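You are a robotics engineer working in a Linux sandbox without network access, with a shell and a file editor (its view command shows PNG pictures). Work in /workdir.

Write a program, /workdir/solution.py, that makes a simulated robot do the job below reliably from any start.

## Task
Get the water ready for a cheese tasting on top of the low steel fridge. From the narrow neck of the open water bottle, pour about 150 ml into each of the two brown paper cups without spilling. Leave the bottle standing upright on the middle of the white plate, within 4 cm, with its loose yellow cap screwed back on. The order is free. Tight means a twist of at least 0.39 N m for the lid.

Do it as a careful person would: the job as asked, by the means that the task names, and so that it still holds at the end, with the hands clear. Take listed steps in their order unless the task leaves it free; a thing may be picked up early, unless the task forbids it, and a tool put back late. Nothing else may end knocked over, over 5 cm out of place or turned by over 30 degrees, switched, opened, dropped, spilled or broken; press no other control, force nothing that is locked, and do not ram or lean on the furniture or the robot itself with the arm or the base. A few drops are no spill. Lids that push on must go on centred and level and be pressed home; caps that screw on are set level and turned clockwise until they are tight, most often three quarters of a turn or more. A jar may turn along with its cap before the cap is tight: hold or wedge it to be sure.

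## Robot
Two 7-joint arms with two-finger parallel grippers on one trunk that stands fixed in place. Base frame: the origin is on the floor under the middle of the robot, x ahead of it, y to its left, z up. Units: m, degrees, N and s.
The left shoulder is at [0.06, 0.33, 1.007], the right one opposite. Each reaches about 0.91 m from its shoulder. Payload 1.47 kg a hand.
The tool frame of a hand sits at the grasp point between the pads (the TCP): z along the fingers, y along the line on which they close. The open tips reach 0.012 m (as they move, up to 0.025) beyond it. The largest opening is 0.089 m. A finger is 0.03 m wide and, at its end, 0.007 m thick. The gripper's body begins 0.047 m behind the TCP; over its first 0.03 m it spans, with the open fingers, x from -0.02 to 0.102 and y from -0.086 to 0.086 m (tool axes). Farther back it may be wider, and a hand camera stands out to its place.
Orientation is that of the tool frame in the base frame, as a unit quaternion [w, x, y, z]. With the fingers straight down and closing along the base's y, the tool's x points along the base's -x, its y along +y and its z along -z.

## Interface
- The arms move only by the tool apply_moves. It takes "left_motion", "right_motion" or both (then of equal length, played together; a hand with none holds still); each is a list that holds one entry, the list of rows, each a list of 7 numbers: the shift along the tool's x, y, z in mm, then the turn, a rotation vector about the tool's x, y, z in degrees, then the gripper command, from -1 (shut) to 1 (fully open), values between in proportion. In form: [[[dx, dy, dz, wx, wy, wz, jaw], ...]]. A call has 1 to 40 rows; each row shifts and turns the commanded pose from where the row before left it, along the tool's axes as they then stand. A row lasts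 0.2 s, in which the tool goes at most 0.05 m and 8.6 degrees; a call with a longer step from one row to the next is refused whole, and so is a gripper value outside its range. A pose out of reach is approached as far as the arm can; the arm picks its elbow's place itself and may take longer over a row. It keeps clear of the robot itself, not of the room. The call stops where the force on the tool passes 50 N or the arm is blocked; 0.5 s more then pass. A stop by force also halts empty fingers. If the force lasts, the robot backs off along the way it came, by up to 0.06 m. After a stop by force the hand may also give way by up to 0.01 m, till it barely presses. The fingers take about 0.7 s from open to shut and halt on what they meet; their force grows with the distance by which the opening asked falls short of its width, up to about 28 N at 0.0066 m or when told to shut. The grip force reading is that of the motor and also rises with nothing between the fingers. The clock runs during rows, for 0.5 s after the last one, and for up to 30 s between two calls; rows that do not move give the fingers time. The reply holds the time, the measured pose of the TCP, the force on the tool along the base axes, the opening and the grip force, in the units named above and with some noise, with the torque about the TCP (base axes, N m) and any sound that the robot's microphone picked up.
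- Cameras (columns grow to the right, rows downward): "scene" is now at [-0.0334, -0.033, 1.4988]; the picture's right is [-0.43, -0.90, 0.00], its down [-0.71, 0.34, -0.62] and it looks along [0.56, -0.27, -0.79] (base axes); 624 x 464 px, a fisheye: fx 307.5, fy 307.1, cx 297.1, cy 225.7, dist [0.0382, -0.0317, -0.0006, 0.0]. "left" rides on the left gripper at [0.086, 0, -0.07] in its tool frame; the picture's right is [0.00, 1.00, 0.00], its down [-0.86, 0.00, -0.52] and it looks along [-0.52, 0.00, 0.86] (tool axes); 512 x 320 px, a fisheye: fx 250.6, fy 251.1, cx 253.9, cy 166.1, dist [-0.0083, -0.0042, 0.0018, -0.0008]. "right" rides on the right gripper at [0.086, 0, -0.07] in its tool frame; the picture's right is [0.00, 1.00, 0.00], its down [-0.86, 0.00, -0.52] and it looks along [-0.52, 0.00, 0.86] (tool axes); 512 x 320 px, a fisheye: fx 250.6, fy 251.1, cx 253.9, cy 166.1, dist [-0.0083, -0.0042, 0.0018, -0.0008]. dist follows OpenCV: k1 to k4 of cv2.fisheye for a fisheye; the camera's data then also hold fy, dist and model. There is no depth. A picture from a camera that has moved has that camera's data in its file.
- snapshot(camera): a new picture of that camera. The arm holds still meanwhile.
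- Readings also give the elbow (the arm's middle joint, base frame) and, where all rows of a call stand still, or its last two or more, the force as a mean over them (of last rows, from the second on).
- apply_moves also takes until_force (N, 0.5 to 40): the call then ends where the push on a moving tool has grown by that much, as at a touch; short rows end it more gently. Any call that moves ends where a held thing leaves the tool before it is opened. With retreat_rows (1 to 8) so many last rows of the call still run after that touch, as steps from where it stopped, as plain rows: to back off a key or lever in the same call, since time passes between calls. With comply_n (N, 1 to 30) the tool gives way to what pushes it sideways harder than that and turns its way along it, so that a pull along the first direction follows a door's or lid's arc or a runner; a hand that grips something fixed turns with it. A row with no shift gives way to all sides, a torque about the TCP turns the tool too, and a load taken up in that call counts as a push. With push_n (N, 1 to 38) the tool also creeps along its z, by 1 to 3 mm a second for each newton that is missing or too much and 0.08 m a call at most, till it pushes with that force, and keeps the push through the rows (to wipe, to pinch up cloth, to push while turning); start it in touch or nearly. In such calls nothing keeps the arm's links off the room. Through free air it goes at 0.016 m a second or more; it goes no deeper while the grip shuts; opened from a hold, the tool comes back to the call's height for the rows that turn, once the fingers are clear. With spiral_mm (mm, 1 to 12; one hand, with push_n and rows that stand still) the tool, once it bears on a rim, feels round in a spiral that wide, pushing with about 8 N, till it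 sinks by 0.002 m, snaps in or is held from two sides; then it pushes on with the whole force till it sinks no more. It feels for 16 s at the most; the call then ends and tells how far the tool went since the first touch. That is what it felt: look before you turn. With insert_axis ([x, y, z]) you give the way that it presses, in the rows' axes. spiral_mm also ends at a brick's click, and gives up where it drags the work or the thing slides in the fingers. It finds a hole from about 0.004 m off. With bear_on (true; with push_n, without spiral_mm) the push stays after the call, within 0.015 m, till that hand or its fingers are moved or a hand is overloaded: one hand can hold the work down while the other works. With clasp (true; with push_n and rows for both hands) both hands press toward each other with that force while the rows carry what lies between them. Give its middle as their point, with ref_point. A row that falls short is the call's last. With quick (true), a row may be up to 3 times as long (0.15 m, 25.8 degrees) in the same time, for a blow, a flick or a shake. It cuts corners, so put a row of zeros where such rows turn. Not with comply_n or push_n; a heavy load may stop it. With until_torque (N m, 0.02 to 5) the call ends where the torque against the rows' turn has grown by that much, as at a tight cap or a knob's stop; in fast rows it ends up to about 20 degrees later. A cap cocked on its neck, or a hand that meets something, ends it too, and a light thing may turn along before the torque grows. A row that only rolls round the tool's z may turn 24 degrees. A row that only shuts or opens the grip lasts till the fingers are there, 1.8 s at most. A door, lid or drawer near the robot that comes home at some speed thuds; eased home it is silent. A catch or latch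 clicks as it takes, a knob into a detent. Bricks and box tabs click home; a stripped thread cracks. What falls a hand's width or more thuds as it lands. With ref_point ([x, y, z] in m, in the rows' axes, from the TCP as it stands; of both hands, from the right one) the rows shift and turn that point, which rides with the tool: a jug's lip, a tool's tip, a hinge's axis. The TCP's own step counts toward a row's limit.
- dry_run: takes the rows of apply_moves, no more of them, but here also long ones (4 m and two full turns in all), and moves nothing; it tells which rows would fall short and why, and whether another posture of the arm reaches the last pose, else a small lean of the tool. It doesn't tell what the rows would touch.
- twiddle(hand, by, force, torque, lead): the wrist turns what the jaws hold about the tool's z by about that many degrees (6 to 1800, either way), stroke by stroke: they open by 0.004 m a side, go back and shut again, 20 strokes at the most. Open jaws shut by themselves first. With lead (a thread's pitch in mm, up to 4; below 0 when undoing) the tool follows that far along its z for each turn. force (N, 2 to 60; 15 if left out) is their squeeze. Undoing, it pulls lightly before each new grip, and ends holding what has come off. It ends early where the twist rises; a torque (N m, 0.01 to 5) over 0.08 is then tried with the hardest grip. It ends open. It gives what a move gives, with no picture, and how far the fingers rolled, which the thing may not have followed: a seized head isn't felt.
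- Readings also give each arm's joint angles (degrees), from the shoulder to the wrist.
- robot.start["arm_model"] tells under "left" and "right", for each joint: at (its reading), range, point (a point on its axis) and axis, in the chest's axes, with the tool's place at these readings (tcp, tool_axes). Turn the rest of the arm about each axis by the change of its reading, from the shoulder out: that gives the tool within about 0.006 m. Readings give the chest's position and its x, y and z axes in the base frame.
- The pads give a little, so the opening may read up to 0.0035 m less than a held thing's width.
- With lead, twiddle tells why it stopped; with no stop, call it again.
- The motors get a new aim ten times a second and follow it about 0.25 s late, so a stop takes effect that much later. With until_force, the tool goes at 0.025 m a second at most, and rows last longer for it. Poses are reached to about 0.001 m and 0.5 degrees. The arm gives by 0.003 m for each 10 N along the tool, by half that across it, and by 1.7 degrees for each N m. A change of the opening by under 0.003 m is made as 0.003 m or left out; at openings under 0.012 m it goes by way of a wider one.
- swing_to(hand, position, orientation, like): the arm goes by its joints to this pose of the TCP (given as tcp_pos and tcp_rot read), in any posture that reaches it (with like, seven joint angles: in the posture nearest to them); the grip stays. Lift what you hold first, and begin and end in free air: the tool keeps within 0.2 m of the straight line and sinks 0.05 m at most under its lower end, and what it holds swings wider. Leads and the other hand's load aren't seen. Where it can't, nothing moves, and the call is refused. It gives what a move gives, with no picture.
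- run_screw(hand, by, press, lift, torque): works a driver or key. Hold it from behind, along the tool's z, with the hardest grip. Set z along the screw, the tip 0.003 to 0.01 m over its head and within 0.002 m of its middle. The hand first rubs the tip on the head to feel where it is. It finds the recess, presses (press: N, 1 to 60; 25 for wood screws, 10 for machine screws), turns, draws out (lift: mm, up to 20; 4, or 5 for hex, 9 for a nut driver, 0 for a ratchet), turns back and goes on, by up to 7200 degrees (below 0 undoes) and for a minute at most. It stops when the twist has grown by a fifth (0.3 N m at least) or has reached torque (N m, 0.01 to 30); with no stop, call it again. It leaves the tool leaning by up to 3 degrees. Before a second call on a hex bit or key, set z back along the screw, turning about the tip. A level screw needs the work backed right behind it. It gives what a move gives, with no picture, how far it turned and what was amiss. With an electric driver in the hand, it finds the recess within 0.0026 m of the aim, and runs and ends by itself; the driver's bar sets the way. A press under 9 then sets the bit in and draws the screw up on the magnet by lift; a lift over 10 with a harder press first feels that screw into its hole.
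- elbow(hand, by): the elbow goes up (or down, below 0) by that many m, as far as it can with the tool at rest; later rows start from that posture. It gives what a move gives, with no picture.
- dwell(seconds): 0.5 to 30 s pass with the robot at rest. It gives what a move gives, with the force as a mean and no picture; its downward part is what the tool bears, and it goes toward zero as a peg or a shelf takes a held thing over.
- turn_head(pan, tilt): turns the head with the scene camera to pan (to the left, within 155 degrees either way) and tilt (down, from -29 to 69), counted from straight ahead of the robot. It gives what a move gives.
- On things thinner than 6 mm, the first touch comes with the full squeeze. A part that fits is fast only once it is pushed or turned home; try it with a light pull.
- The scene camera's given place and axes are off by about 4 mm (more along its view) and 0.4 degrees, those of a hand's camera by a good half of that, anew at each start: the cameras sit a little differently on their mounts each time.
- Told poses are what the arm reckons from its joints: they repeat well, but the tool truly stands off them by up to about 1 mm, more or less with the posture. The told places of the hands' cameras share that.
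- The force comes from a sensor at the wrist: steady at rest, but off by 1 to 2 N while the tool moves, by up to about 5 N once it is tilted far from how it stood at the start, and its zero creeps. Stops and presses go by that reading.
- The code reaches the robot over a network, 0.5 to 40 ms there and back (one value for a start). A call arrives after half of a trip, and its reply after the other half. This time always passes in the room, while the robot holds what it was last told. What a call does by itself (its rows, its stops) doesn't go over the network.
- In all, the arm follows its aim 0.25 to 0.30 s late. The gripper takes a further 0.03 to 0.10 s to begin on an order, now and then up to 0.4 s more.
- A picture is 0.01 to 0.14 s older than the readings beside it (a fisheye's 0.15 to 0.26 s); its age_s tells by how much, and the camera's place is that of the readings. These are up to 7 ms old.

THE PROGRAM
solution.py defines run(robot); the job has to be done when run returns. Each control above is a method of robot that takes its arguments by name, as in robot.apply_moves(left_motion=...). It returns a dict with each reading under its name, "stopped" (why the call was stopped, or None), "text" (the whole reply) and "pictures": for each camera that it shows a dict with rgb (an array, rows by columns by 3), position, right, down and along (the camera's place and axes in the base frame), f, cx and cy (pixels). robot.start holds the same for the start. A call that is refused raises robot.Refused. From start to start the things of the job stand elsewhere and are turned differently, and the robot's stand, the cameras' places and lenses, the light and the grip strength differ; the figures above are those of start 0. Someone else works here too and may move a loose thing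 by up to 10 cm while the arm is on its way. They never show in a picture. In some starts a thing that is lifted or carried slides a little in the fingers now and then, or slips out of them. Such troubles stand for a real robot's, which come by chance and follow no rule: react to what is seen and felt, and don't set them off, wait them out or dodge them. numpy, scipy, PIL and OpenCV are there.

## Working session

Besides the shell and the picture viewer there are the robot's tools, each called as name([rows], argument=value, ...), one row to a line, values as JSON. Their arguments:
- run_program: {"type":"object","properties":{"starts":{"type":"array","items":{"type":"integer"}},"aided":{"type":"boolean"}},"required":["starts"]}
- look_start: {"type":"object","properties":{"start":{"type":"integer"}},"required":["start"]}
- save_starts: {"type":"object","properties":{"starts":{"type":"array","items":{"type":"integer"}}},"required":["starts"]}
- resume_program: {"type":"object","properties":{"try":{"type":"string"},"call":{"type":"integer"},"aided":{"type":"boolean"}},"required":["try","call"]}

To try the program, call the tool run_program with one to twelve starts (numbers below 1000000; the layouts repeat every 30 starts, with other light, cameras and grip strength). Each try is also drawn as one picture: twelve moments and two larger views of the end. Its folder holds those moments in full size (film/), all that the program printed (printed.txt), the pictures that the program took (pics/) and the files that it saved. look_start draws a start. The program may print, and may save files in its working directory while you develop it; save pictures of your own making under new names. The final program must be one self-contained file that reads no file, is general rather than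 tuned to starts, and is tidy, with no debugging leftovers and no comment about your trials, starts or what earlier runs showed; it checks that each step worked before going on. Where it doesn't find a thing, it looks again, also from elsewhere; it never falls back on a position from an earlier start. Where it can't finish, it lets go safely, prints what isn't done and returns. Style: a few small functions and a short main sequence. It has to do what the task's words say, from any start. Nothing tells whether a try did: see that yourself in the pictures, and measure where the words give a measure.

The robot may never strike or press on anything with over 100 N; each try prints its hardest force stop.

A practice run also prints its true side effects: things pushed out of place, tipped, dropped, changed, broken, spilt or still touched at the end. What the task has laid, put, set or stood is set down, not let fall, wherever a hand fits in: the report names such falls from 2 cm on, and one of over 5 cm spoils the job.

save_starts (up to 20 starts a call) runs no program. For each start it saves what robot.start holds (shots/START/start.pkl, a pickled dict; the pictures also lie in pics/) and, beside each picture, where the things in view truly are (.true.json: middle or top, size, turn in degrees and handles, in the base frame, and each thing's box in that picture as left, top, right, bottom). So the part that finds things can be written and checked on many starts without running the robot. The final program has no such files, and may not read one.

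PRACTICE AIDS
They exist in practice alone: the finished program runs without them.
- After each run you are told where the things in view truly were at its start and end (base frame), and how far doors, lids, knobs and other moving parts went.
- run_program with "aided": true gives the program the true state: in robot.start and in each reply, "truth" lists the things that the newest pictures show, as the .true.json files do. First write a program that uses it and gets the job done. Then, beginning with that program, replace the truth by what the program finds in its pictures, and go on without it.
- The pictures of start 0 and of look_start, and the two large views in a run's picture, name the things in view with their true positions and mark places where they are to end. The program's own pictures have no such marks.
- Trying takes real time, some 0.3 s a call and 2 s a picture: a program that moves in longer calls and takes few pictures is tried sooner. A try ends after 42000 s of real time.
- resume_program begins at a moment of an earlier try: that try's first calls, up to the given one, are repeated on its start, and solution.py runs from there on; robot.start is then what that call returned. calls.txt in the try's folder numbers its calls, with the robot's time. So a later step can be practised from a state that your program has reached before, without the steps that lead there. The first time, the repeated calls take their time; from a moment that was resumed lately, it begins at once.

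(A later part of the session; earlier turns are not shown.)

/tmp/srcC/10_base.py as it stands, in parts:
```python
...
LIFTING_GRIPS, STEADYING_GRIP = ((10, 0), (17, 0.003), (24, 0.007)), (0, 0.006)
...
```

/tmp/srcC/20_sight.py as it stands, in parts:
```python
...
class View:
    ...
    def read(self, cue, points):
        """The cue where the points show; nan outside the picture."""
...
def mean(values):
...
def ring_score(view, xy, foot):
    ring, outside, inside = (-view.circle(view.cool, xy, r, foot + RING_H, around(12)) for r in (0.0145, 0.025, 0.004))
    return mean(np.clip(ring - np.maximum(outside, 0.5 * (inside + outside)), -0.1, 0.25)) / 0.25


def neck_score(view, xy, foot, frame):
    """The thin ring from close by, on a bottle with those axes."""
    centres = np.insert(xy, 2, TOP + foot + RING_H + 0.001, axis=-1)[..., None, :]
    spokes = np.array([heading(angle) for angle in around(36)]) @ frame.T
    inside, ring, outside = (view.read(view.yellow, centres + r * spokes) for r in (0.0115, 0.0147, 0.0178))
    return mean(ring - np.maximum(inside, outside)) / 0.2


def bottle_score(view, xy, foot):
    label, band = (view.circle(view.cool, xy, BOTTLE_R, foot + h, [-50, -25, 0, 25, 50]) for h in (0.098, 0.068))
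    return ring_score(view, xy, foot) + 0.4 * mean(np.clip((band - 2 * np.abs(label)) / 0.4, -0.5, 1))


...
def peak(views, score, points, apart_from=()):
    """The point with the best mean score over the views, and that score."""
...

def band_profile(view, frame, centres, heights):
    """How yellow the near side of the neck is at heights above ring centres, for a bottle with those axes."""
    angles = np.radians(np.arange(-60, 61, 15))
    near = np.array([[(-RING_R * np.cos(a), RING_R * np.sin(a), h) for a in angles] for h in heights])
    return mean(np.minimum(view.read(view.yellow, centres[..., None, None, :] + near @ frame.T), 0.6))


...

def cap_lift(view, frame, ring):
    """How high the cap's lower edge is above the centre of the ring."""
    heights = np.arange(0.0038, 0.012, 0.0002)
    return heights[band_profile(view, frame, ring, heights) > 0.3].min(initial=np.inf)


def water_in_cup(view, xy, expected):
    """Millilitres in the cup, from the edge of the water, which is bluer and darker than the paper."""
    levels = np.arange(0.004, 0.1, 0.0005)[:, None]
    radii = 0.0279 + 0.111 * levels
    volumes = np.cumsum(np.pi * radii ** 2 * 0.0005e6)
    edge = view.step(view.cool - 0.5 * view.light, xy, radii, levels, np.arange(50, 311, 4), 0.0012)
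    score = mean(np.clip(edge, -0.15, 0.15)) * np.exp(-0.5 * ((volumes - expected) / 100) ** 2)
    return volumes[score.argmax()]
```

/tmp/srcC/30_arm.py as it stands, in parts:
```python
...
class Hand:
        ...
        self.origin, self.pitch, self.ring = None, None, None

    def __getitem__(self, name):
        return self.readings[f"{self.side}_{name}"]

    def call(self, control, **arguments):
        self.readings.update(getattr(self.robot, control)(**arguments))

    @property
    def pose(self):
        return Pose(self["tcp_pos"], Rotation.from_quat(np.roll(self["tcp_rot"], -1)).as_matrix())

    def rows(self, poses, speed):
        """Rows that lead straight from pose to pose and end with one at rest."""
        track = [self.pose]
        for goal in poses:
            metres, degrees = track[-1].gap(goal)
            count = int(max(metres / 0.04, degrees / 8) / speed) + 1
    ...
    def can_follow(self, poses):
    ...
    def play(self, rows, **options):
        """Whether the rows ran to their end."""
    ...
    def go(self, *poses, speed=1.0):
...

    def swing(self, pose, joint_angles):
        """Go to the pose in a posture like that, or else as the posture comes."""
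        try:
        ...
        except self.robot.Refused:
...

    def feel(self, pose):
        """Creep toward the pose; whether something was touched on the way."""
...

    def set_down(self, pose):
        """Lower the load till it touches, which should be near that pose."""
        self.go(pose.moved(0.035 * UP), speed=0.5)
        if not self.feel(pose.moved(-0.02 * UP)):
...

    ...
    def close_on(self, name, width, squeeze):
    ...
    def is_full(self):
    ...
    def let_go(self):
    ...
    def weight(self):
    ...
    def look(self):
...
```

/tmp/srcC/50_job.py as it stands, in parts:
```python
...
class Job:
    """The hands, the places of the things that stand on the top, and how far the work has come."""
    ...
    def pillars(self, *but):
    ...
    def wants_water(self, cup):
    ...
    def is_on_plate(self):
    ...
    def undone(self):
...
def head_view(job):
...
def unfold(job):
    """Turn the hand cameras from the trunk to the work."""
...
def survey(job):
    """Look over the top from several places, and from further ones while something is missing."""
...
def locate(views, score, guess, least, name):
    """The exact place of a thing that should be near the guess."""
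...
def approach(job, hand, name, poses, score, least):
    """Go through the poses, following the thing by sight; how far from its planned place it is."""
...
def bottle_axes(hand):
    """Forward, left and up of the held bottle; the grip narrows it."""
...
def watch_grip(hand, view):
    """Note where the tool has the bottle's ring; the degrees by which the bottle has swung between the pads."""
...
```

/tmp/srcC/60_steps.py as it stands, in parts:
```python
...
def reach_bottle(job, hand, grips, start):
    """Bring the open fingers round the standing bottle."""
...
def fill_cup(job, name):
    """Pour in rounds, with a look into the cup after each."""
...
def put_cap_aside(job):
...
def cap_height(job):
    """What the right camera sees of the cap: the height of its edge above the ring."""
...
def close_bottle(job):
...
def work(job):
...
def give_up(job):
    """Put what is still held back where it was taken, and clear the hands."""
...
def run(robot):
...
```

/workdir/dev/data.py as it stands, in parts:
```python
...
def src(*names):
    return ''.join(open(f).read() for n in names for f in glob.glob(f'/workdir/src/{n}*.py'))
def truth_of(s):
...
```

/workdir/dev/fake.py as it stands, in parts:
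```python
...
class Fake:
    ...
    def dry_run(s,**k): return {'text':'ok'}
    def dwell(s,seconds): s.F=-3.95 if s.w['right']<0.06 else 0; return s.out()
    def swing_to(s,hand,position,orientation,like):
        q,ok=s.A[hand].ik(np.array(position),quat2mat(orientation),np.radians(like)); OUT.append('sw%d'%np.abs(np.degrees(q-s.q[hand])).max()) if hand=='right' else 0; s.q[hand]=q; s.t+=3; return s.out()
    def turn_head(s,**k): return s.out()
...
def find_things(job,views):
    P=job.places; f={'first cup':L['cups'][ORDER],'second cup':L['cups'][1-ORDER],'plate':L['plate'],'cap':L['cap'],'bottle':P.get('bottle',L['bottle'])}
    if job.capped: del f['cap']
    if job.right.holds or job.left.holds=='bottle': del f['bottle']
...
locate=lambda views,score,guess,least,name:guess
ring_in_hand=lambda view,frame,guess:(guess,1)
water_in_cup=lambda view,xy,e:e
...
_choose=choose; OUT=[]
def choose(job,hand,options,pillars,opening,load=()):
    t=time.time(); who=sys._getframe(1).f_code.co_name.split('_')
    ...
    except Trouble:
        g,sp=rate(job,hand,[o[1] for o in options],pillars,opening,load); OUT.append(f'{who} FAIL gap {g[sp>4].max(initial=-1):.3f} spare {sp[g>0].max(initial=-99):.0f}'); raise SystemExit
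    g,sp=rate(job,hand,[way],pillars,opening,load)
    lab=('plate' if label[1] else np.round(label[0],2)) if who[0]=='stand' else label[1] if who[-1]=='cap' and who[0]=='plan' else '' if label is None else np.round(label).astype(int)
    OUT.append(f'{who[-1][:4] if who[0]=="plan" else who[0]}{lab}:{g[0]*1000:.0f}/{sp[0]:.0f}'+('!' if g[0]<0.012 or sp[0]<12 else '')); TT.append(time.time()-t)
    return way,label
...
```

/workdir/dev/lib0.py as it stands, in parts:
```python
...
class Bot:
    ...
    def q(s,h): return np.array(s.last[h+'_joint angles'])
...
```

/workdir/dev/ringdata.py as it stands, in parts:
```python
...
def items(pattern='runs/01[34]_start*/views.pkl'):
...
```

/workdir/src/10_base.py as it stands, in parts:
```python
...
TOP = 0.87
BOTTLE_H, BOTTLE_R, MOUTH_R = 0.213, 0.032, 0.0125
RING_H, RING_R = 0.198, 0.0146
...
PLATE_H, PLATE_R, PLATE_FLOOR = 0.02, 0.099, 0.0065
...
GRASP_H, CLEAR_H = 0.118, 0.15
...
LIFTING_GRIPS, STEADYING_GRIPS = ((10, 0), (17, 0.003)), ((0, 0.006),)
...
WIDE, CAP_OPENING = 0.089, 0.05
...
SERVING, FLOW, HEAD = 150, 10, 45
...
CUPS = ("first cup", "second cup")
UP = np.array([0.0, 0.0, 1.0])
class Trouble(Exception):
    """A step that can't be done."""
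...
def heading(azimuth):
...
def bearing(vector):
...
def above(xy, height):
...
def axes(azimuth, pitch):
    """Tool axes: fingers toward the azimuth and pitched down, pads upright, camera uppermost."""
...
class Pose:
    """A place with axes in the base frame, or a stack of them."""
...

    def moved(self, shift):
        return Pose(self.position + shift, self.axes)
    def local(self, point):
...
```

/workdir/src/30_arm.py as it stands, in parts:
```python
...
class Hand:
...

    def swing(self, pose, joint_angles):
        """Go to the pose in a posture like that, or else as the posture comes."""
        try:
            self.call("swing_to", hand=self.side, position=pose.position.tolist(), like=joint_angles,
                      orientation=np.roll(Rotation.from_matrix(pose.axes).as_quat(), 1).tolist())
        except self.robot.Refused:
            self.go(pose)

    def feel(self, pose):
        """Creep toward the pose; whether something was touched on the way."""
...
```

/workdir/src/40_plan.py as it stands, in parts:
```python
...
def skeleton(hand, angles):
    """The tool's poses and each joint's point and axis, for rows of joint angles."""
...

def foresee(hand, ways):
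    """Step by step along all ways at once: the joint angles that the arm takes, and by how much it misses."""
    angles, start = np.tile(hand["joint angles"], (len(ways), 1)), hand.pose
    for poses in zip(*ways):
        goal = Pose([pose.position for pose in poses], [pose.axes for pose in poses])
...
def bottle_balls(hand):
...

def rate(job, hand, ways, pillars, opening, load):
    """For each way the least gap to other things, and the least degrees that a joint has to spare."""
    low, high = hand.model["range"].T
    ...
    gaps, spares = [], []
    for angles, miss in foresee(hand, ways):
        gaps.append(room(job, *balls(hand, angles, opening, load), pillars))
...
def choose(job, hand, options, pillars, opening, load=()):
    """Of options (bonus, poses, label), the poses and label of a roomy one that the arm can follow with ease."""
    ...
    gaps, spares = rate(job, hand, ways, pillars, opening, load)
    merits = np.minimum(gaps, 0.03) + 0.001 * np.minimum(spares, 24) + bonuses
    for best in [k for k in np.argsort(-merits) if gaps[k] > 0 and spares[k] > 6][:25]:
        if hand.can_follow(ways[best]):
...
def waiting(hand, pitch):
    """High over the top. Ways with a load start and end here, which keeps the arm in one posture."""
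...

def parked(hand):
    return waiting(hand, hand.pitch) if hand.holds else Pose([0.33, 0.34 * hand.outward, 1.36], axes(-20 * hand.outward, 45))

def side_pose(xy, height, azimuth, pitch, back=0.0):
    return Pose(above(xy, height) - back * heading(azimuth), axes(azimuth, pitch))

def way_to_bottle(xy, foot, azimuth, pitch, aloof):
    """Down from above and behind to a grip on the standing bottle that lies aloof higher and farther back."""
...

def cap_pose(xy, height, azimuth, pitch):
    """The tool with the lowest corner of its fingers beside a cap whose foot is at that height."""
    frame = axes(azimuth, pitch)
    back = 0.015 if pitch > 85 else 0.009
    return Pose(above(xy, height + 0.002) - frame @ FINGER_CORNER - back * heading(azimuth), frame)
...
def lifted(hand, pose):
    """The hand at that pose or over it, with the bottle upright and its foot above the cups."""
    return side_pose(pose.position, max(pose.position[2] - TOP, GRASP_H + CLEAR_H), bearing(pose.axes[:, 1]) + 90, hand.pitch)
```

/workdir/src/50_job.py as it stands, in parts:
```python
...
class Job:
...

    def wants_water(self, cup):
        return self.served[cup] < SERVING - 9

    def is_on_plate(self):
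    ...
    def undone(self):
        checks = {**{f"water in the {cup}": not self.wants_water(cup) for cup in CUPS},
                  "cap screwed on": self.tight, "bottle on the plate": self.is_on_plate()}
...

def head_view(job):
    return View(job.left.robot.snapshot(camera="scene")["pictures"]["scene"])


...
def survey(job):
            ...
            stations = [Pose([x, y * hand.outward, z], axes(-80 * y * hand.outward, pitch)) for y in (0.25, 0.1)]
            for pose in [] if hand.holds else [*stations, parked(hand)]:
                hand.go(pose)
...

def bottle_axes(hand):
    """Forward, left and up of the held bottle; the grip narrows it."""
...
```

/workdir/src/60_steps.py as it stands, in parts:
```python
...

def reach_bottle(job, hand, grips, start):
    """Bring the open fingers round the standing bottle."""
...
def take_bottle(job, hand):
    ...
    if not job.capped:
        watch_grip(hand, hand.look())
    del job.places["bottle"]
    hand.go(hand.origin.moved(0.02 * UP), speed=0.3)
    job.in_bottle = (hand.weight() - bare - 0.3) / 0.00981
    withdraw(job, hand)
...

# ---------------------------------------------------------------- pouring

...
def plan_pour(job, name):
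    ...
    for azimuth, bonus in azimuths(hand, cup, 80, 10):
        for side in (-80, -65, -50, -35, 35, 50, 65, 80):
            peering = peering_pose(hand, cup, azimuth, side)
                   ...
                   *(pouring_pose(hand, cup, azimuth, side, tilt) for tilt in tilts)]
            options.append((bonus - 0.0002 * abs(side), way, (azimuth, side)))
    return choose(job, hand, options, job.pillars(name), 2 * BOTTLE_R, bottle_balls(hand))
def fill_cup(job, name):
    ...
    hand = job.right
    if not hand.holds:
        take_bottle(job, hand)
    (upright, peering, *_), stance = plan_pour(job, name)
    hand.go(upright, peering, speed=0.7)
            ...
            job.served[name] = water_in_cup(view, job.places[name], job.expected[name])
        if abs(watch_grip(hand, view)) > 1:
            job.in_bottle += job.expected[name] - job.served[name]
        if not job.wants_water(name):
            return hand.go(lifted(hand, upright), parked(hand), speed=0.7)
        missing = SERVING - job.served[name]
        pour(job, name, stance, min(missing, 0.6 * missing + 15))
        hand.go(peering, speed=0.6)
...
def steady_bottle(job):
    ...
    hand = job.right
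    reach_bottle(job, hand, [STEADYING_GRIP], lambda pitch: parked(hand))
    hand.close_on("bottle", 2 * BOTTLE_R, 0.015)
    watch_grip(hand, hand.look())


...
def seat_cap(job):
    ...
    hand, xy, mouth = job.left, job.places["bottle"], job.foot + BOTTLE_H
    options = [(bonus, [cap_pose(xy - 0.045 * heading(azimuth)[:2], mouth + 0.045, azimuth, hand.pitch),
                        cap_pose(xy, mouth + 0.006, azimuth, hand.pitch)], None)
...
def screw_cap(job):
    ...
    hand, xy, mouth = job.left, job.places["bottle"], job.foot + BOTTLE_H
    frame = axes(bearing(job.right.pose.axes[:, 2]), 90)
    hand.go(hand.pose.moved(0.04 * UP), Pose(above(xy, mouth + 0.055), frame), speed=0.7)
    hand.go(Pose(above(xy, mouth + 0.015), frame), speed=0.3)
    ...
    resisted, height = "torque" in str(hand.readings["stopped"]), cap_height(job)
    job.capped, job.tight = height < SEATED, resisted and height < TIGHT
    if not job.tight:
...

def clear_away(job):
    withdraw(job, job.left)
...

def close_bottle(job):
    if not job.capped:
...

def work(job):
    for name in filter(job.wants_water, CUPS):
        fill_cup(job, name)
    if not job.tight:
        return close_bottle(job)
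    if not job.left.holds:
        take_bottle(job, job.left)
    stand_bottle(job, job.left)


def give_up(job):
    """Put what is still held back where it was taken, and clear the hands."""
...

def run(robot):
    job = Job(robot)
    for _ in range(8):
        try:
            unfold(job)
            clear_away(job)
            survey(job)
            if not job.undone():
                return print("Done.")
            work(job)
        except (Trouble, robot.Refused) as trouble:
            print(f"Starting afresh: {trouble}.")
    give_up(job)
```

```bash
cd /workdir && python3 - <<'E'
def sub(f,a,b):
    s=open(f).read(); assert s.count(a)==1,(f,a,s.count(a)); open(f,'w').write(s.replace(a,b))
def between(f,a,b,new):
    s=open(f).read(); i=s.index(a); j=s.index(b,i) if b else len(s); open(f,'w').write(s[:i]+new+s[j:])
f='src/10_base.py'
sub(f,'''    def moved(self, shift):''','''    @property
    def azimuth(self):
        return bearing(self.axes[:, 1]) + 90

    def moved(self, shift):''')
f='src/20_sight.py'
sub(f,'(0.0115, 0.0147, 0.0178)','(0.0115, RING_R, 0.0178)')
sub(f,'for r in (0.0145, 0.025, 0.004)','for r in (RING_R, 0.025, 0.004)')
between(f,'def band_profile','def water_in_cup','''def cap_lift(view, frame, ring):
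    """How high the cap's lower edge is above the centre of the ring, on a bottle with those axes."""
    heights = np.arange(0.0038, 0.012, 0.0002)
    near = np.array([[0.0154 * heading(angle) + h * UP for angle in range(120, 241, 15)] for h in heights])
    return heights[mean(np.minimum(view.read(view.yellow, ring + near @ frame.T), 0.6)) > 0.3].min(initial=np.inf)


''')
sub(f,'''def bottle_score(''','''def band_score(view, centres, frame, gap):
    """The near half of the ring as a hand that holds the bottle sees it."""
    spokes, along = (np.array([heading(angle + lead) for angle in range(90, 271, 10)]) @ frame.T for lead in (0, 90))
    across = np.cross(along, centres.reshape(-1, 3).mean(0) + RING_R * spokes - view.position)
    across /= np.linalg.norm(across, axis=1, keepdims=True)
    half = 0.0006 * np.abs((across * spokes).sum(1)) + 0.0019 * np.abs(across @ frame[:, 2])
    lines = [RING_R * spokes + side * (half + off).clip(0)[:, None] * across for side in (-1, 1) for off in (-gap, gap)]
    return mean(np.minimum(view.read(view.yellow, centres[..., None, None, :] + lines), 0.6)) @ [1, -1, 1, -1] / 1.2


def bottle_score(''')
f='src/50_job.py'
sub(f,'for pose in [] if hand.holds else','for pose in [] if hand.holds == "bottle" else')
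between(f,'def bottle_axes',None,'''def bottle_axes(hand, swing=0):
    """Forward, left and up of the held bottle; the grip presses it oval."""
    narrow = min(1, hand["grip_width"] / (2 * BOTTLE_R))
    return hand.pose.axes @ axes(0, hand.pitch + swing).T * [2 - narrow, narrow, 1]


def ring_in_hand(hand, view, swing=0):
    """Where the tool has the ring of a bottle that has swung that far between the pads, and how well that fits."""
    frame = bottle_axes(hand, swing)
    ring = hand.pose.position + (RING_H - GRASP_H) * frame[:, 2]
    for reach, step, gap in (((0.021, 0.006, 0.027), 0.0015, 0.001), ((0.003, 0.0012, 0.0012), 0.0003, 0.0005)):
        offsets = np.stack(np.meshgrid(*(np.arange(-r, r + step / 2, step) for r in reach)), -1)
        ring, quality = peak([view], partial(band_score, frame=frame, gap=gap), ring + offsets @ frame.T)
    return hand.pose.local(ring), quality


def sits_well(hand, view):
    """Whether the bottle is still where the hand first saw it."""
    ring, quality = ring_in_hand(hand, view)
    if quality > 0.4 and hand.ring is None:
        hand.ring = ring
    return quality > 0.4 and np.linalg.norm(ring - hand.ring) < 0.008


def follow_swing(hand, view):
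    """Find the pitch of the hand at which a bottle that has swung is upright again."""
    quality, swing = max((ring_in_hand(hand, view, swing)[1], swing) for swing in range(-9, 25, 3))
    hand.pitch += swing * (quality > 0.4)
''')
f='src/40_plan.py'
between(f,'def foresee','    for poses in zip(*ways)','''def foresee(hand, angles, ways):
    """Step by step along all ways at once, from these joint angles: those that follow, and by how much the arm misses."""
    angles = np.tile(angles, (len(ways), 1))
    start = skeleton(hand, angles)[0]
''')
sub(f,'def rate(job, hand, ways, pillars, opening, load):','def rate(job, hand, start, ways, pillars, opening, load=()):')
sub(f,'in foresee(hand, ways):','in foresee(hand, start, ways):')
sub(f,'rate(job, hand, ways, pillars, opening, load)\n    merits','rate(job, hand, hand["joint angles"], ways, pillars, opening, load)\n    merits')
sub(f,'if gaps[k] > 0 and','if gaps[k] > 0.003 and')
between(f,'def parked','def side_pose','''def resting(hand):
    return Pose([0.33, 0.34 * hand.outward, 1.36], axes(-20 * hand.outward, 45))


def parked(hand):
    return waiting(hand, hand.pitch) if hand.holds else resting(hand)


''')
between(f,'def way_to_bottle','def cap_pose','''def way_to_bottle(hand, xy, foot, azimuth, pitch, aloof):
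    """Down from above and behind to a grip on the standing bottle that lies aloof higher and farther back."""
    return [waiting(hand, pitch) if pitch else resting(hand),
            *(side_pose(xy, foot + GRASP_H + aloof + up, azimuth, pitch, aloof + back)
              for up, back in ((0.15, 0.06), (0.07, 0.04), (0.02, 0.012), (0, 0)))]


def room_to_grip(job, spots, grips):
    """For a bottle on each of the spots (place, height), the widest gap on an easy way of the right hand to it."""
    hand = job.right
    ways = [way_to_bottle(hand, xy, foot, azimuth, *grip)
            for xy, foot in spots for azimuth, _ in azimuths(hand, xy, 72, 3 if len(spots) == 1 else 9) for grip in grips]
    gaps, spares = rate(job, hand, hand.home, ways, job.pillars("bottle"), WIDE)
    return np.where(spares > 12, gaps, -1).reshape(len(spots), -1).max(1)


''')
sub(f,'back = 0.015 if pitch > 85 else 0.009','back = np.interp(pitch, (52, 90), (0.002, 0.015))')
sub(f,'bearing(pose.axes[:, 1]) + 90, hand.pitch)','pose.azimuth, hand.pitch)')
f='src/60_steps.py'
between(f,'def reach_bottle','# ---------------------------------------------------------------- pouring','''def reach_bottle(job, hand, grips):
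    """Bring the open fingers round the standing bottle."""
    xy = job.places["bottle"]
    options = [(bonus - 0.0007 * pitch, way_to_bottle(hand, xy, job.foot, azimuth, pitch, aloof), pitch)
               for azimuth, bonus in azimuths(hand, xy, 72, 3) for pitch, aloof in grips]
    (first, *way), hand.pitch = choose(job, hand, options, job.pillars("bottle"), WIDE)
    hand.opening = WIDE
    hand.go(first)
    shift = approach(job, hand, "bottle", way[:2], partial(closed_score if job.capped else ring_score, foot=job.foot), 0.4)
    hand.go(*(pose.moved(shift) for pose in way[2:]), speed=0.4)


def grip_bottle(job, hand, squeeze):
    hand.close_on("bottle", 2 * BOTTLE_R, squeeze)
    if not job.tight and not sits_well(hand, hand.look()):
        raise Trouble("the bottle does not sit right in the hand")


def take_bottle(job, hand):
    """Lift the bottle and weigh its water."""
    reach_bottle(job, hand, LIFTING_GRIPS)
    bare = hand.weight()
    grip_bottle(job, hand, 0.014)
    del job.places["bottle"]
    hand.go(hand.origin.moved(0.02 * UP), speed=0.3)
    job.in_bottle = (hand.weight() - bare - 0.3) / 0.00981
    withdraw(job, hand)


def fetch_bottle(job):
    """Into the right hand; where other things are in its way, the left hand brings the bottle out first."""
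    if room_to_grip(job, [(job.places["bottle"], job.foot)], LIFTING_GRIPS)[0] < 0.014:
        take_bottle(job, job.left)
        stand_bottle(job, job.left)
    take_bottle(job, job.right)


def free_spots(job):
    """Places near the front of the top that the left hand can reach from above."""
    spots = [np.array([job.front + x, y]) for x in (0.06, 0.1, 0.14, 0.18) for y in np.arange(-0.08, 0.3, 0.03)]
    return [xy for xy in spots if np.linalg.norm(xy - job.places["plate"]) > PLATE_R + BOTTLE_R + 0.015
            and np.linalg.norm(xy - job.left.shoulder[:2]) < 0.58]


def bottle_spots(job):
    """Where the bottle may stand, as bonus, place and height: the plate, or while it is open wherever it can be gripped."""
    if job.tight:
        return [(0, job.places["plate"], PLATE_FLOOR)]
    spots = [(job.places["plate"], PLATE_FLOOR), *((xy, 0) for xy in free_spots(job))]
    gaps = room_to_grip(job, spots, LIFTING_GRIPS[:1] if job.thirsty() else STEADYING_GRIPS)
    return [(min(gap, 0.03) + 0.035 * (foot > 0 and gap > 0.014), xy, foot) for gap, (xy, foot) in zip(gaps, spots)]


def stand_bottle(job, hand):
    if not job.tight and not sits_well(hand, view := hand.look()):
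        follow_swing(hand, view)
    options = [(bonus + extra, [side_pose(xy, foot + GRASP_H + up, azimuth, hand.pitch) for up in (CLEAR_H, 0)], (xy, foot))
               for bonus, xy, foot in bottle_spots(job) for azimuth, extra in azimuths(hand, xy, 50, 10)]
    (over, down), (xy, foot) = choose(job, hand, options, job.pillars("plate"), WIDE, bottle_balls(hand))
    hand.go(over, speed=0.7)
    if foot:
        locate([job.left.look(), job.right.look(), head_view(job)], plate_score, xy, 0.3, "plate")
    hand.set_down(down)
    job.places["bottle"], job.foot = xy, foot
    withdraw(job, hand)


def withdraw(job, hand):
    """Up and out of the way; a bottle that stands is let go, a lifted thing stays in the hand."""
    if hand.holds and (hand.holds in job.places or not hand.is_full()):
        hand.let_go()
    if hand.holds == "bottle":
        return hand.go(lifted(hand, hand.pose), parked(hand), speed=0.7)
    if hand.pose.gap(parked(hand))[0] > 0.01:
        away = max(TOP + 0.32 - hand.pose.position[2], 0.05) * UP - 0.05 * heading(hand.pose.azimuth)
        hand.play(hand.rows([hand.pose.moved(0.03 * UP), hand.pose.moved(away)], 0.8))
    hand.park(parked(hand))


''')
sub(f,'    hand.look()\n    job.in_bottle','    job.in_bottle')
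sub(f,'for side in (-80, -65, -50, -35, 35, 50, 65, 80):','for side in (-85, -70, -55, -40, 40, 55, 70, 85):')
sub(f,'bonus - 0.0002 * abs(side), way','bonus + 0.0006 * abs(side), way')
sub(f,'''    if not hand.holds:
        take_bottle(job, hand)
''','''    if not hand.holds:
        fetch_bottle(job)
''')
sub(f,'''        if abs(watch_grip(hand, view)) > 1:
            job.in_bottle += job.expected[name] - job.served[name]
        if not job.wants_water(name):
            return hand.go(lifted(hand, upright), parked(hand), speed=0.7)
''','''        if name not in job.thirsty():
            return hand.go(upright, parked(hand), speed=0.7)
        if not sits_well(hand, view):
            raise Trouble("the bottle has shifted in the hand")
''')
sub(f,'0.6 * missing + 15','0.5 * missing + 15')
sub(f,'''    reach_bottle(job, hand, [STEADYING_GRIP], lambda pitch: parked(hand))
    hand.close_on("bottle", 2 * BOTTLE_R, 0.015)
    watch_grip(hand, hand.look())
''','''    reach_bottle(job, hand, STEADYING_GRIPS)
    grip_bottle(job, hand, 0.015)
''')
sub(f,'xy - 0.045 * heading','xy - 0.052 * heading')
between(f,'''    frame = axes(bearing(job.right.pose''','    job.capped, job.tight =','''    over, hand.opening = side_pose(xy, mouth + 0.055, job.right.pose.azimuth, 90), CAP_OPENING
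    hand.go(hand.pose.moved(0.04 * UP), over, speed=0.7)
    hand.go(over.moved(-0.04 * UP), speed=0.3)
    hand.call("twiddle", hand=hand.side, by=720, force=15, torque=0.5, lead=3)
    resisted = "torque" in str(hand.readings["stopped"])
    hand.go(hand.pose.moved(0.04 * UP), over)
    height = cap_height(job)
''')
between(f,'def clear_away','def close_bottle','''def put_down(job):
    """Set down what an unfinished step has left in the hands, but for a bottle that the right hand still holds well."""
    left, right = job.left, job.right
    if right.holds and not sits_well(right, right.look()):
        stand_bottle(job, right)
    if left.holds == "bottle":
        stand_bottle(job, left)
    if left.holds == "cap":
        put_cap_aside(job)


''')
between(f,'def work','def give_up','''def work(job):
    for name in job.thirsty():
        fill_cup(job, name)
    if not job.tight:
        close_bottle(job)
    elif not job.is_on_plate():
        take_bottle(job, job.left)
        stand_bottle(job, job.left)


''')
between(f,'def run',None,'''def run(robot):
    job = Job(robot)
    for _ in range(10):
        try:
            unfold(job)
            withdraw(job, job.left)
            withdraw(job, job.right)
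            survey(job)
            if not job.undone():
                return print("Done.")
            put_down(job)
            work(job)
        except (Trouble, robot.Refused) as trouble:
            print(f"Starting afresh: {trouble}.")
    give_up(job)
''')
f='src/50_job.py'
sub(f,'''    def wants_water(self, cup):
        return self.served[cup] < SERVING - 9
''','''    def thirsty(self):
        return [cup for cup in CUPS if self.served[cup] < SERVING - 9]
''')
between(f,'        checks = {**','\n\ndef head_view','''        checks = {"cap screwed on": self.tight, "bottle on the plate": self.is_on_plate()}
        return [f"water in the {cup}" for cup in self.thirsty()] + [name for name, done in checks.items() if not done]
''')
f='src/30_arm.py'
between(f,'    def swing','    def feel','''    def park(self, pose):
        """Go to a pose high up, and back to the posture of the arm that all ways start from."""
        if self.pose.gap(pose)[0] > 0.01 and self.can_follow([pose]):
            self.go(pose)
        if self.pose.gap(pose)[0] > 0.01 or np.abs(np.subtract(self["joint angles"], self.home))[::2].max() > 40:
            with suppress(self.robot.Refused):
                self.call("swing_to", hand=self.side, position=pose.position.tolist(), like=self.home,
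                          orientation=np.roll(Rotation.from_matrix(pose.axes).as_quat(), 1).tolist())

''')
sub(f,'pose.moved(0.035 * UP)','pose.moved(0.04 * UP)')
# dev tools
f='dev/fake.py'
sub(f,'ring_in_hand=lambda view,frame,guess:(guess,1)','ring_in_hand=lambda hand,view,swing=0:((RING_H-GRASP_H)*UP@axes(0,hand.pitch),1)')
sub(f,"g,sp=rate(job,hand,[o[1]","g,sp=rate(job,hand,hand['joint angles'],[o[1]")
sub(f,"g,sp=rate(job,hand,[way]","g,sp=rate(job,hand,hand['joint angles'],[way]")
sub(f,"OUT.append('sw%d'%np.abs(np.degrees(q-s.q[hand])).max()) if hand=='right' else 0;","OUT.append(hand[0]+'sw%d'%np.abs(np.degrees(q-s.q[hand])).max());")
sub(f,"    if job.capped: del f['cap']","    if job.capped or job.left.holds=='cap': del f['cap']")
sub(f,"s.F=-3.95 if s.w['right']<0.06 else 0","s.F=-3.95 if s.w['right']<0.06 else 0")
sub(f,"OUT.append(f'{who[-1][:4]","OUT.append(('L' if hand.side=='left' and who[0] in('reach','stand') else '')+f'{who[-1][:4]")
E
(timeout 560 python3 dev/fake.py 0 > /tmp/f0.txt 2>&1 &  timeout 560 python3 dev/fake.py 1 > /tmp/f1.txt 2>&1; wait); cat /tmp/f0.txt
```

```text
0 reach17:31/41 pour[  4 -85]:32/22 pour[ 29 -85]:70/36 cap52:57/66 standplate:82/30 reach0:34/30 seat:19/49 Done. 216s 0.6
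1 reach10:49/34 pour[ 77 -85]:78/30 pour[ 61 -85]:28/33 cap52:11/62! standplate:58/44 Starting afresh: the right arm did not get to its place. rsw176 cap52:105/43 cap52:99/43 reach0:44/29 seat:19/38 Done. 266s 0.8
2 Lreach10:54/23 Lstand[0.61 0.16]:74/30 reach10:41/50 pour[12 85]:85/26 pour[ 46 -70]:40/39 cap52:35/66 stand[0.53 0.16]:34/44 Starting afresh: the right arm did not get to its place. lsw56 rsw179 cap52:23/31 cap52:23/31 reach0:34/21 seat:28/65 rsw179 Lreach10:89/24 Lstandplate:123/25 lsw175 Done. 329s 0.6
3 reach17:25/28 pour[ 29 -85]:116/17 pour[20 70]:4/49! cap52:28/65 stand[0.52 0.16]:94/17 rsw178 reach0:38/26 seat:19/49 Lreach10:62/26 Lstandplate:114/23 Done. 249s 0.6
4 reach17:19/31 pour[46 85]:78/20 pour[24 70]:28/52 cap52:33/66 standplate:67/53 rsw80 reach0:34/39 seat:26/58 rsw176 Done. 220s 0.5
5 reach10:35/25 pour[31 85]:100/20 pour[ 29 -85]:47/23 cap52:36/66 standplate:64/42 Starting afresh: the right arm did not get to its place. rsw176 cap52:33/34 cap52:33/36 reach0:33/24 seat:19/58 Done. 260s 0.5
6 reach17:22/38 pour[ 44 -85]:110/27 pour[32 85]:62/35 cap52:56/63 stand[0.47 0.13]:15/25 rsw195 reach0:6/9! seat:30/53 Lreach10:48/25 Lstandplate:106/22 Done. 256s 0.5
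7 reach10:29/22 pour[ 62 -85]:93/35 pour[ 48 -85]:47/33 cap52:35/63 stand[0.51 0.16]:40/43 Starting afresh: the right arm did not get to its place. rsw179 cap52:33/32 cap52:33/32 reach0:29/20 seat:19/47 Lreach10:80/25 Lstandplate:70/20 lsw55 Done. 299s 1.2
8 reach17:17/52 pour[16 85]:41/25 pour[ 36 -85]:34/54 cap52:60/65 standplate:115/31 reach0:31/36 seat:19/48 Done. 216s 0.6
9 reach10:75/42 pour[21 85]:99/18 pour[ 42 -85]:47/36 cap52:58/65 standplate:113/26 reach0:44/26 seat:19/49 Done. 223s 0.5
10 reach10:29/23 pour[32 85]:60/23 pour[ -3 -85]:23/21 cap52:64/66 standplate:46/49 Starting afresh: the right arm did not get to its place. rsw179 cap52:48/49 cap52:37/50 reach0:29/31 seat:18/52 rsw177 Done. 266s 0.5
11 Lreach10:31/39 Lstandplate:113/28 reach10:55/48 pour[ 34 -85]:121/23 pour[  8 -85]:70/25 cap52:58/65 standplate:62/30 Starting afresh: the right arm did not get to its place. Starting afresh: the right arm did not get to its place. rsw169 cap52:42/35 cap52:42/37 reach0:44/33 seat:18/44 rsw176 Done. 298s 0.6
12 Lreach10:48/25 Lstandplate:113/26 reach10:31/38 pour[59 85]:30/18 pour[-3 85]:47/26 cap52:85/64 standplate:38/41 reach0:44/23 seat:19/43 Done. 245s 0.5
13 reach10:30/39 pour[ 29 -85]:74/24 pour[ 37 -70]:29/51 cap52:43/67 standplate:56/51 Starting afresh: the right arm did not get to its place. Starting afresh: the right arm did not get to its place. rsw169 cap52:97/46 cap52:97/47 reach0:38/40 seat:18/56 rsw177 Done. 266s 0.6
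14 reach10:51/41 pour[28 85]:30/22 pour[15 70]:28/37 cap52:106/65 standplate:56/44 Starting afresh: the right arm did not get to its place. rsw176 cap52:82/32 cap52:80/33 reach0:44/34 seat:18/45 Done. 261s 0.5
15 reach10:24/26 pour[  7 -85]:80/14 pour[ 52 -85]:27/39 cap52:34/47 stand[0.48 0.01]:54/27 reach0:55/12 seat:19/56 Lreach10:107/25 Lstandplate:98/23 lsw178 Done. 255s 0.6
16 reach10:25/29 pour[51 85]:57/26 pour[ 28 -70]:32/41 cap52:51/64 standplate:42/47 rsw175 reach0:44/32 seat:20/50 Done. 219s 0.5
17 Lreach10:19/31 Lstand[0.55 0.07]:49/28 reach10:30/34 pour[ 94 -85]:93/30 pour[ 50 -85]:43/39 cap52:99/63 stand[0.43 0.28]:30/42 Starting afresh: the right arm did not get to its place. rsw176 cap52:37/33 cap52:37/34 reach0:31/30 seat:19/36 Lreach10:91/25 Lstandplate:113/23 Done. 328s 0.9
18 reach17:20/37 pour[34 85]:52/25 pour[-7 85]:28/36 cap52:40/65 standplate:23/43 reach0:44/27 seat:31/62 Done. 219s 0.5
19 reach10:43/32 pour[ 56 -85]:104/22 pour[ 52 -85]:59/37 cap52:69/64 standplate:33/49 Starting afresh: the right arm did not get to its place. rsw177 cap52:32/36 cap52:30/36 reach0:44/25 seat:20/49 Done. 262s 0.7
20 reach10:31/18 pour[ 15 -85]:61/17 pour[ 43 -70]:77/32 cap52:34/29 standplate:29/46 rsw176 reach0:19/30 seat:29/64 Done. 219s 0.6
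21 reach10:33/55 pour[ 11 -85]:96/18 pour[ 30 -85]:33/29 cap52:36/66 standplate:71/45 rsw177 reach0:44/32 seat:18/46 rsw177 Done. 226s 0.6
22 Lreach10:49/25 Lstandplate:113/21 reach10:55/45 pour[32 85]:64/19 pour[16 85]:34/23 cap52:78/60 standplate:54/47 Starting afresh: the right arm did not get to its place. rsw178 cap52:42/30 cap52:42/31 reach0:44/30 seat:18/39 rsw177 Done. 294s 0.7
23 reach10:99/34 pour[ 80 -85]:101/30 pour[16 85]:43/36 cap42:31/40 standplate:47/27 Starting afresh: the right arm did not get to its place. Starting afresh: the right arm did not get to its place. rsw170 cap42:98/34 cap52:102/33 reach0:44/27 seat:19/49 Done. 270s 1.0
24 reach10:55/35 pour[40 85]:45/22 pour[ 9 85]:37/23 cap52:37/63 standplate:31/49 Starting afresh: the right arm did not get to its place. rsw178 cap52:64/30 cap52:64/30 reach0:44/27 seat:19/47 Done. 260s 0.8
25 reach10:64/34 pour[42 85]:65/24 pour[  6 -70]:36/34 cap52:29/62 standplate:113/26 reach0:28/39 seat:18/46 rsw177 Done. 222s 0.5
26 reach10:34/25 pour[ 74 -85]:101/26 pour[ 5 85]:39/23 cap52:64/64 stand[0.43 0.04]:73/25 reach0:29/22 seat:28/48 Lreach10:79/23 Lstandplate:83/20 Starting afresh: the left arm did not get to its place. lsw179 Done. 259s 0.6
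27 reach10:100/23 pour[19 85]:42/31 pour[-9 85]:40/30 cap52:92/66 stand[0.57 0.13]:43/25 Starting afresh: the right arm did not get to its place. Starting afresh: the right arm did not get to its place. Starting afresh: the right arm did not get to its place. Starting afresh: the right arm did not get to its place. Starting afresh: the right arm did not get to its place. Starting afresh: the right arm did not get to its place. Starting afresh: the right arm did not get to its place. Starting afresh: the right arm did not get to its place. Starting afresh: the right arm did not get to its place. Starting afresh: the right arm did not get to its place. Not done: cap screwed on, bottle on the plate 217s 0.5
28 reach10:35/15 pour[26 85]:35/27 pour[ 39 -85]:82/27 cap52:69/64 standplate:53/44 Starting afresh: the right arm did not get to its place. rsw177 cap52:32/26 cap52:59/27 reach0:44/28 seat:31/56 Done. 263s 0.7
29 reach10:21/44 pour[ 57 -85]:28/24 pour[-10 -55]:55/13 cap52:78/65 standplate:53/39 rsw77 reach0:36/36 seat:27/57 rsw176 Done. 225s 0.6
```

```bash
cd /workdir && cat > dev/ed.py <<'E'
def sub(f,a,b):
    s=open(f).read(); assert s.count(a)==1,(f,a,s.count(a)); open(f,'w').write(s.replace(a,b))
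def between(f,a,b,new):
    s=open(f).read(); i=s.index(a); j=s.index(b,i) if b else len(s); open(f,'w').write(s[:i]+new+s[j:])
B,S,A,P,J,T=('/workdir/src/'+n+'.py' for n in ('10_base','20_sight','30_arm','40_plan','50_job','60_steps'))
E
python3 - <<'E'
import sys; sys.path.insert(0,'dev')
from ed import *
between(A,'    def park','    def feel','''    def swing(self, pose, joint_angles):
        """Go to the pose in a posture like that, or else as the posture comes."""
        try:
            self.call("swing_to", hand=self.side, position=pose.position.tolist(), like=joint_angles,
                      orientation=np.roll(Rotation.from_matrix(pose.axes).as_quat(), 1).tolist())
        except self.robot.Refused:
            self.go(pose)

''')
sub(T,'''    hand.park(parked(hand))
''','''    park(hand)


def park(hand):
    """Back to the posture that all ways start from: straight if that leads there, else by the joints."""
    *_, (angles, _) = foresee(hand, hand["joint angles"], [[parked(hand)]])
    if np.abs(angles[0] - hand.home)[::2].max() > 40 or not hand.can_follow([parked(hand)]):
        hand.swing(parked(hand), hand.home)
    elif hand.pose.gap(parked(hand))[0] > 0.01:
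        hand.go(parked(hand))
''')
sub(P,'merits = np.minimum(gaps, 0.03) + 0.001 * np.minimum(spares, 24) + bonuses','merits = roomy(gaps) + np.interp(spares, (6, 14, 24), (-0.02, 0.014, 0.024)) + bonuses')
sub(P,'def choose(','''def roomy(gap):
    """What a gap is worth; the first millimetres count the most."""
    return np.interp(gap, (-0.01, 0.015, 0.03), (-0.1, 0.015, 0.03))


def choose(''')
sub(T,'(min(gap, 0.03) + 0.035','(roomy(gap) + 0.035')
E
(timeout 560 python3 dev/fake.py 0 > /tmp/f0.txt 2>&1 &  timeout 560 python3 dev/fake.py 1 > /tmp/f1.txt 2>&1; wait); cut -c1-330 /tmp/f0.txt; grep -E '!|afresh|FAIL|Not' /tmp/f1.txt | cut -c1-330
```

```text
0 reach17:31/41 pour[  4 -85]:32/22 pour[ 29 -85]:70/36 cap52:57/66 standplate:82/30 reach0:34/30 seat:19/49 Done. 216s 0.6
1 reach10:49/34 pour[ 77 -85]:78/30 pour[ 61 -85]:28/33 cap62:14/65 standplate:58/44 rsw106 reach0:44/29 seat:19/48 Done. 219s 0.6
2 Lreach10:54/23 Lstand[0.61 0.16]:74/30 reach10:41/50 pour[12 85]:85/26 pour[ 46 -70]:40/39 cap52:35/66 stand[0.53 0.16]:34/44 rsw115 reach0:34/21 seat:18/51 lsw88 rsw138 Lreach10:85/25 Lstandplate:123/25 Done. 280s 0.6
3 reach17:25/28 pour[ 29 -85]:116/17 pour[ 10 -55]:13/45 cap52:28/65 standplate:69/50 rsw90 reach0:44/38 seat:18/46 Done. 213s 0.7
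4 reach17:19/31 pour[46 85]:78/20 pour[24 70]:28/52 cap52:33/66 standplate:67/53 rsw89 reach0:34/39 seat:26/58 Done. 213s 0.6
5 reach10:35/25 pour[31 85]:100/20 pour[ 29 -85]:47/23 cap52:36/66 standplate:64/42 rsw114 reach0:33/24 seat:19/57 Done. 214s 0.6
6 reach17:22/38 pour[ 44 -85]:110/27 pour[32 85]:62/35 cap52:56/63 stand[0.51 0.13]:10/19! rsw137 reach0:7/14! seat:18/48 Lreach10:48/25 Lstandplate:113/25 Done. 250s 0.6
7 reach10:29/22 pour[ 62 -85]:93/35 pour[ 48 -85]:47/33 cap52:35/63 stand[0.51 0.16]:40/43 rsw116 reach0:29/20 seat:19/47 Lreach10:80/24 Lstandplate:74/20 Done. 251s 0.8
8 reach17:17/52 pour[16 85]:41/25 pour[ 36 -85]:34/54 cap52:60/65 standplate:115/31 reach0:31/36 seat:19/48 Done. 216s 0.7
9 reach10:75/42 pour[21 85]:99/18 pour[ 42 -85]:47/36 cap52:58/65 standplate:113/26 reach0:44/26 seat:19/49 Done. 223s 0.7
10 reach10:29/23 pour[32 85]:60/23 pour[ -3 -85]:23/21 cap52:64/66 standplate:46/49 rsw109 reach0:29/31 seat:18/51 Done. 217s 0.6
11 Lreach10:31/39 Lstandplate:113/28 reach10:55/48 pour[ 34 -85]:121/23 pour[  8 -85]:70/25 cap52:58/65 standplate:62/30 rsw103 reach0:44/33 seat:27/52 Done. 248s 0.6
12 Lreach10:48/25 Lstandplate:113/26 reach10:31/38 pour[59 85]:30/18 pour[-3 85]:47/26 cap52:85/64 standplate:38/41 reach0:44/23 seat:19/43 Done. 245s 0.6
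13 reach10:30/39 pour[ 29 -85]:74/24 pour[ 37 -70]:29/51 cap52:43/67 standplate:56/51 rsw102 reach0:38/40 seat:18/56 rsw128 Done. 215s 0.7
14 reach10:51/41 pour[28 85]:30/22 pour[15 70]:28/37 cap52:106/65 standplate:56/44 rsw104 reach0:44/33 seat:18/44 Done. 214s 0.6
15 reach10:24/26 pour[  7 -85]:80/14 pour[ 52 -85]:27/39 cap52:34/47 stand[0.48 0.01]:54/27 reach0:55/12 seat:19/56 Lreach10:107/25 Lstandplate:98/23 lsw136 Done. 253s 0.7
16 reach10:25/29 pour[51 85]:57/26 pour[ 28 -70]:32/41 cap52:51/64 standplate:42/47 rsw108 reach0:44/32 seat:20/50 Done. 215s 0.6
17 Lreach10:19/31 Lstand[0.55 0.1 ]:53/27 reach10:32/21 pour[ 24 -85]:86/16 Starting afresh: the right arm did not get to its place. pour[ 54 -85]:116/15 pour[20 85]:31/17 cap52:99/63 standplate:53/17 reach0:34/16 seat:29/62 lsw74 rsw143 Done. 270s 0.7
18 reach17:20/37 pour[34 85]:52/25 pour[-7 85]:28/36 cap52:40/65 standplate:23/43 reach0:44/27 seat:31/62 Done. 219s 0.6
19 reach10:43/32 pour[ 56 -85]:104/22 pour[ 52 -85]:59/37 cap52:69/64 standplate:33/49 rsw104 reach0:44/26 seat:20/48 Done. 219s 0.6
20 reach10:31/18 pour[ 15 -85]:61/17 pour[ 43 -70]:77/32 cap52:34/29 standplate:29/46 rsw109 reach0:19/30 seat:29/64 Done. 215s 1.0
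21 reach10:33/55 pour[ 11 -85]:96/18 pour[ 30 -85]:33/29 cap52:36/66 standplate:71/45 rsw113 reach0:44/32 seat:18/46 Done. 219s 0.7
22 Lreach10:49/25 Lstandplate:113/21 reach10:55/45 pour[32 85]:64/19 pour[16 85]:34/23 cap52:78/60 standplate:54/47 rsw110 reach0:44/30 seat:29/50 Done. 246s 0.6
23 reach10:99/34 pour[ 80 -85]:101/30 pour[16 85]:43/36 cap42:31/40 standplate:47/27 rsw104 reach0:44/26 seat:30/59 Done. 226s 0.7
24 reach10:55/35 pour[40 85]:45/22 pour[ 9 85]:37/23 cap52:37/63 standplate:31/49 rsw102 reach0:44/24 seat:19/47 Done. 219s 0.6
25 reach10:64/34 pour[42 85]:65/24 pour[  6 -70]:36/34 cap52:29/62 standplate:113/26 reach0:28/39 seat:18/46 rsw128 Done. 218s 0.7
26 reach10:34/25 pour[ 74 -85]:101/26 pour[ 5 85]:39/23 cap52:64/64 stand[0.43 0.04]:73/25 reach0:29/22 seat:28/48 Lreach10:79/23 Lstandplate:83/20 lsw121 Done. 254s 1.0
27 reach10:100/23 pour[19 85]:42/31 pour[-9 85]:40/30 cap52:92/66 stand[0.57 0.13]:43/25 rsw132 reach0:32/23 seat:19/56 Lreach10:92/25 Lstandplate:58/29 lsw127 Done. 251s 0.6
28 reach10:35/15 pour[26 85]:35/27 pour[ 39 -85]:82/27 cap52:69/64 standplate:53/44 rsw105 reach0:44/29 seat:31/56 Done. 219s 0.6
29 reach10:21/44 pour[ 57 -85]:28/24 pour[-10 -55]:55/13 cap52:78/65 standplate:53/39 rsw96 reach0:36/36 seat:27/57 rsw122 Done. 216s 1.0
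17 Lreach10:19/31 Lstand[0.55 0.1 ]:53/27 reach10:32/21 pour[ 50 -85]:37/37 pour[ 24 -85]:81/16 Starting afresh: the right arm did not get to its place. pour[24 70]:152/16 cap52:99/63 standplate:57/18 reach0:10/26! seat:19/55 rsw106 Done. 269s 0.6
21 reach10:33/55 pour[ 30 -85]:48/29 ['plan', 'pour'] FAIL gap -0.007 spare 4 93s 0.7
```

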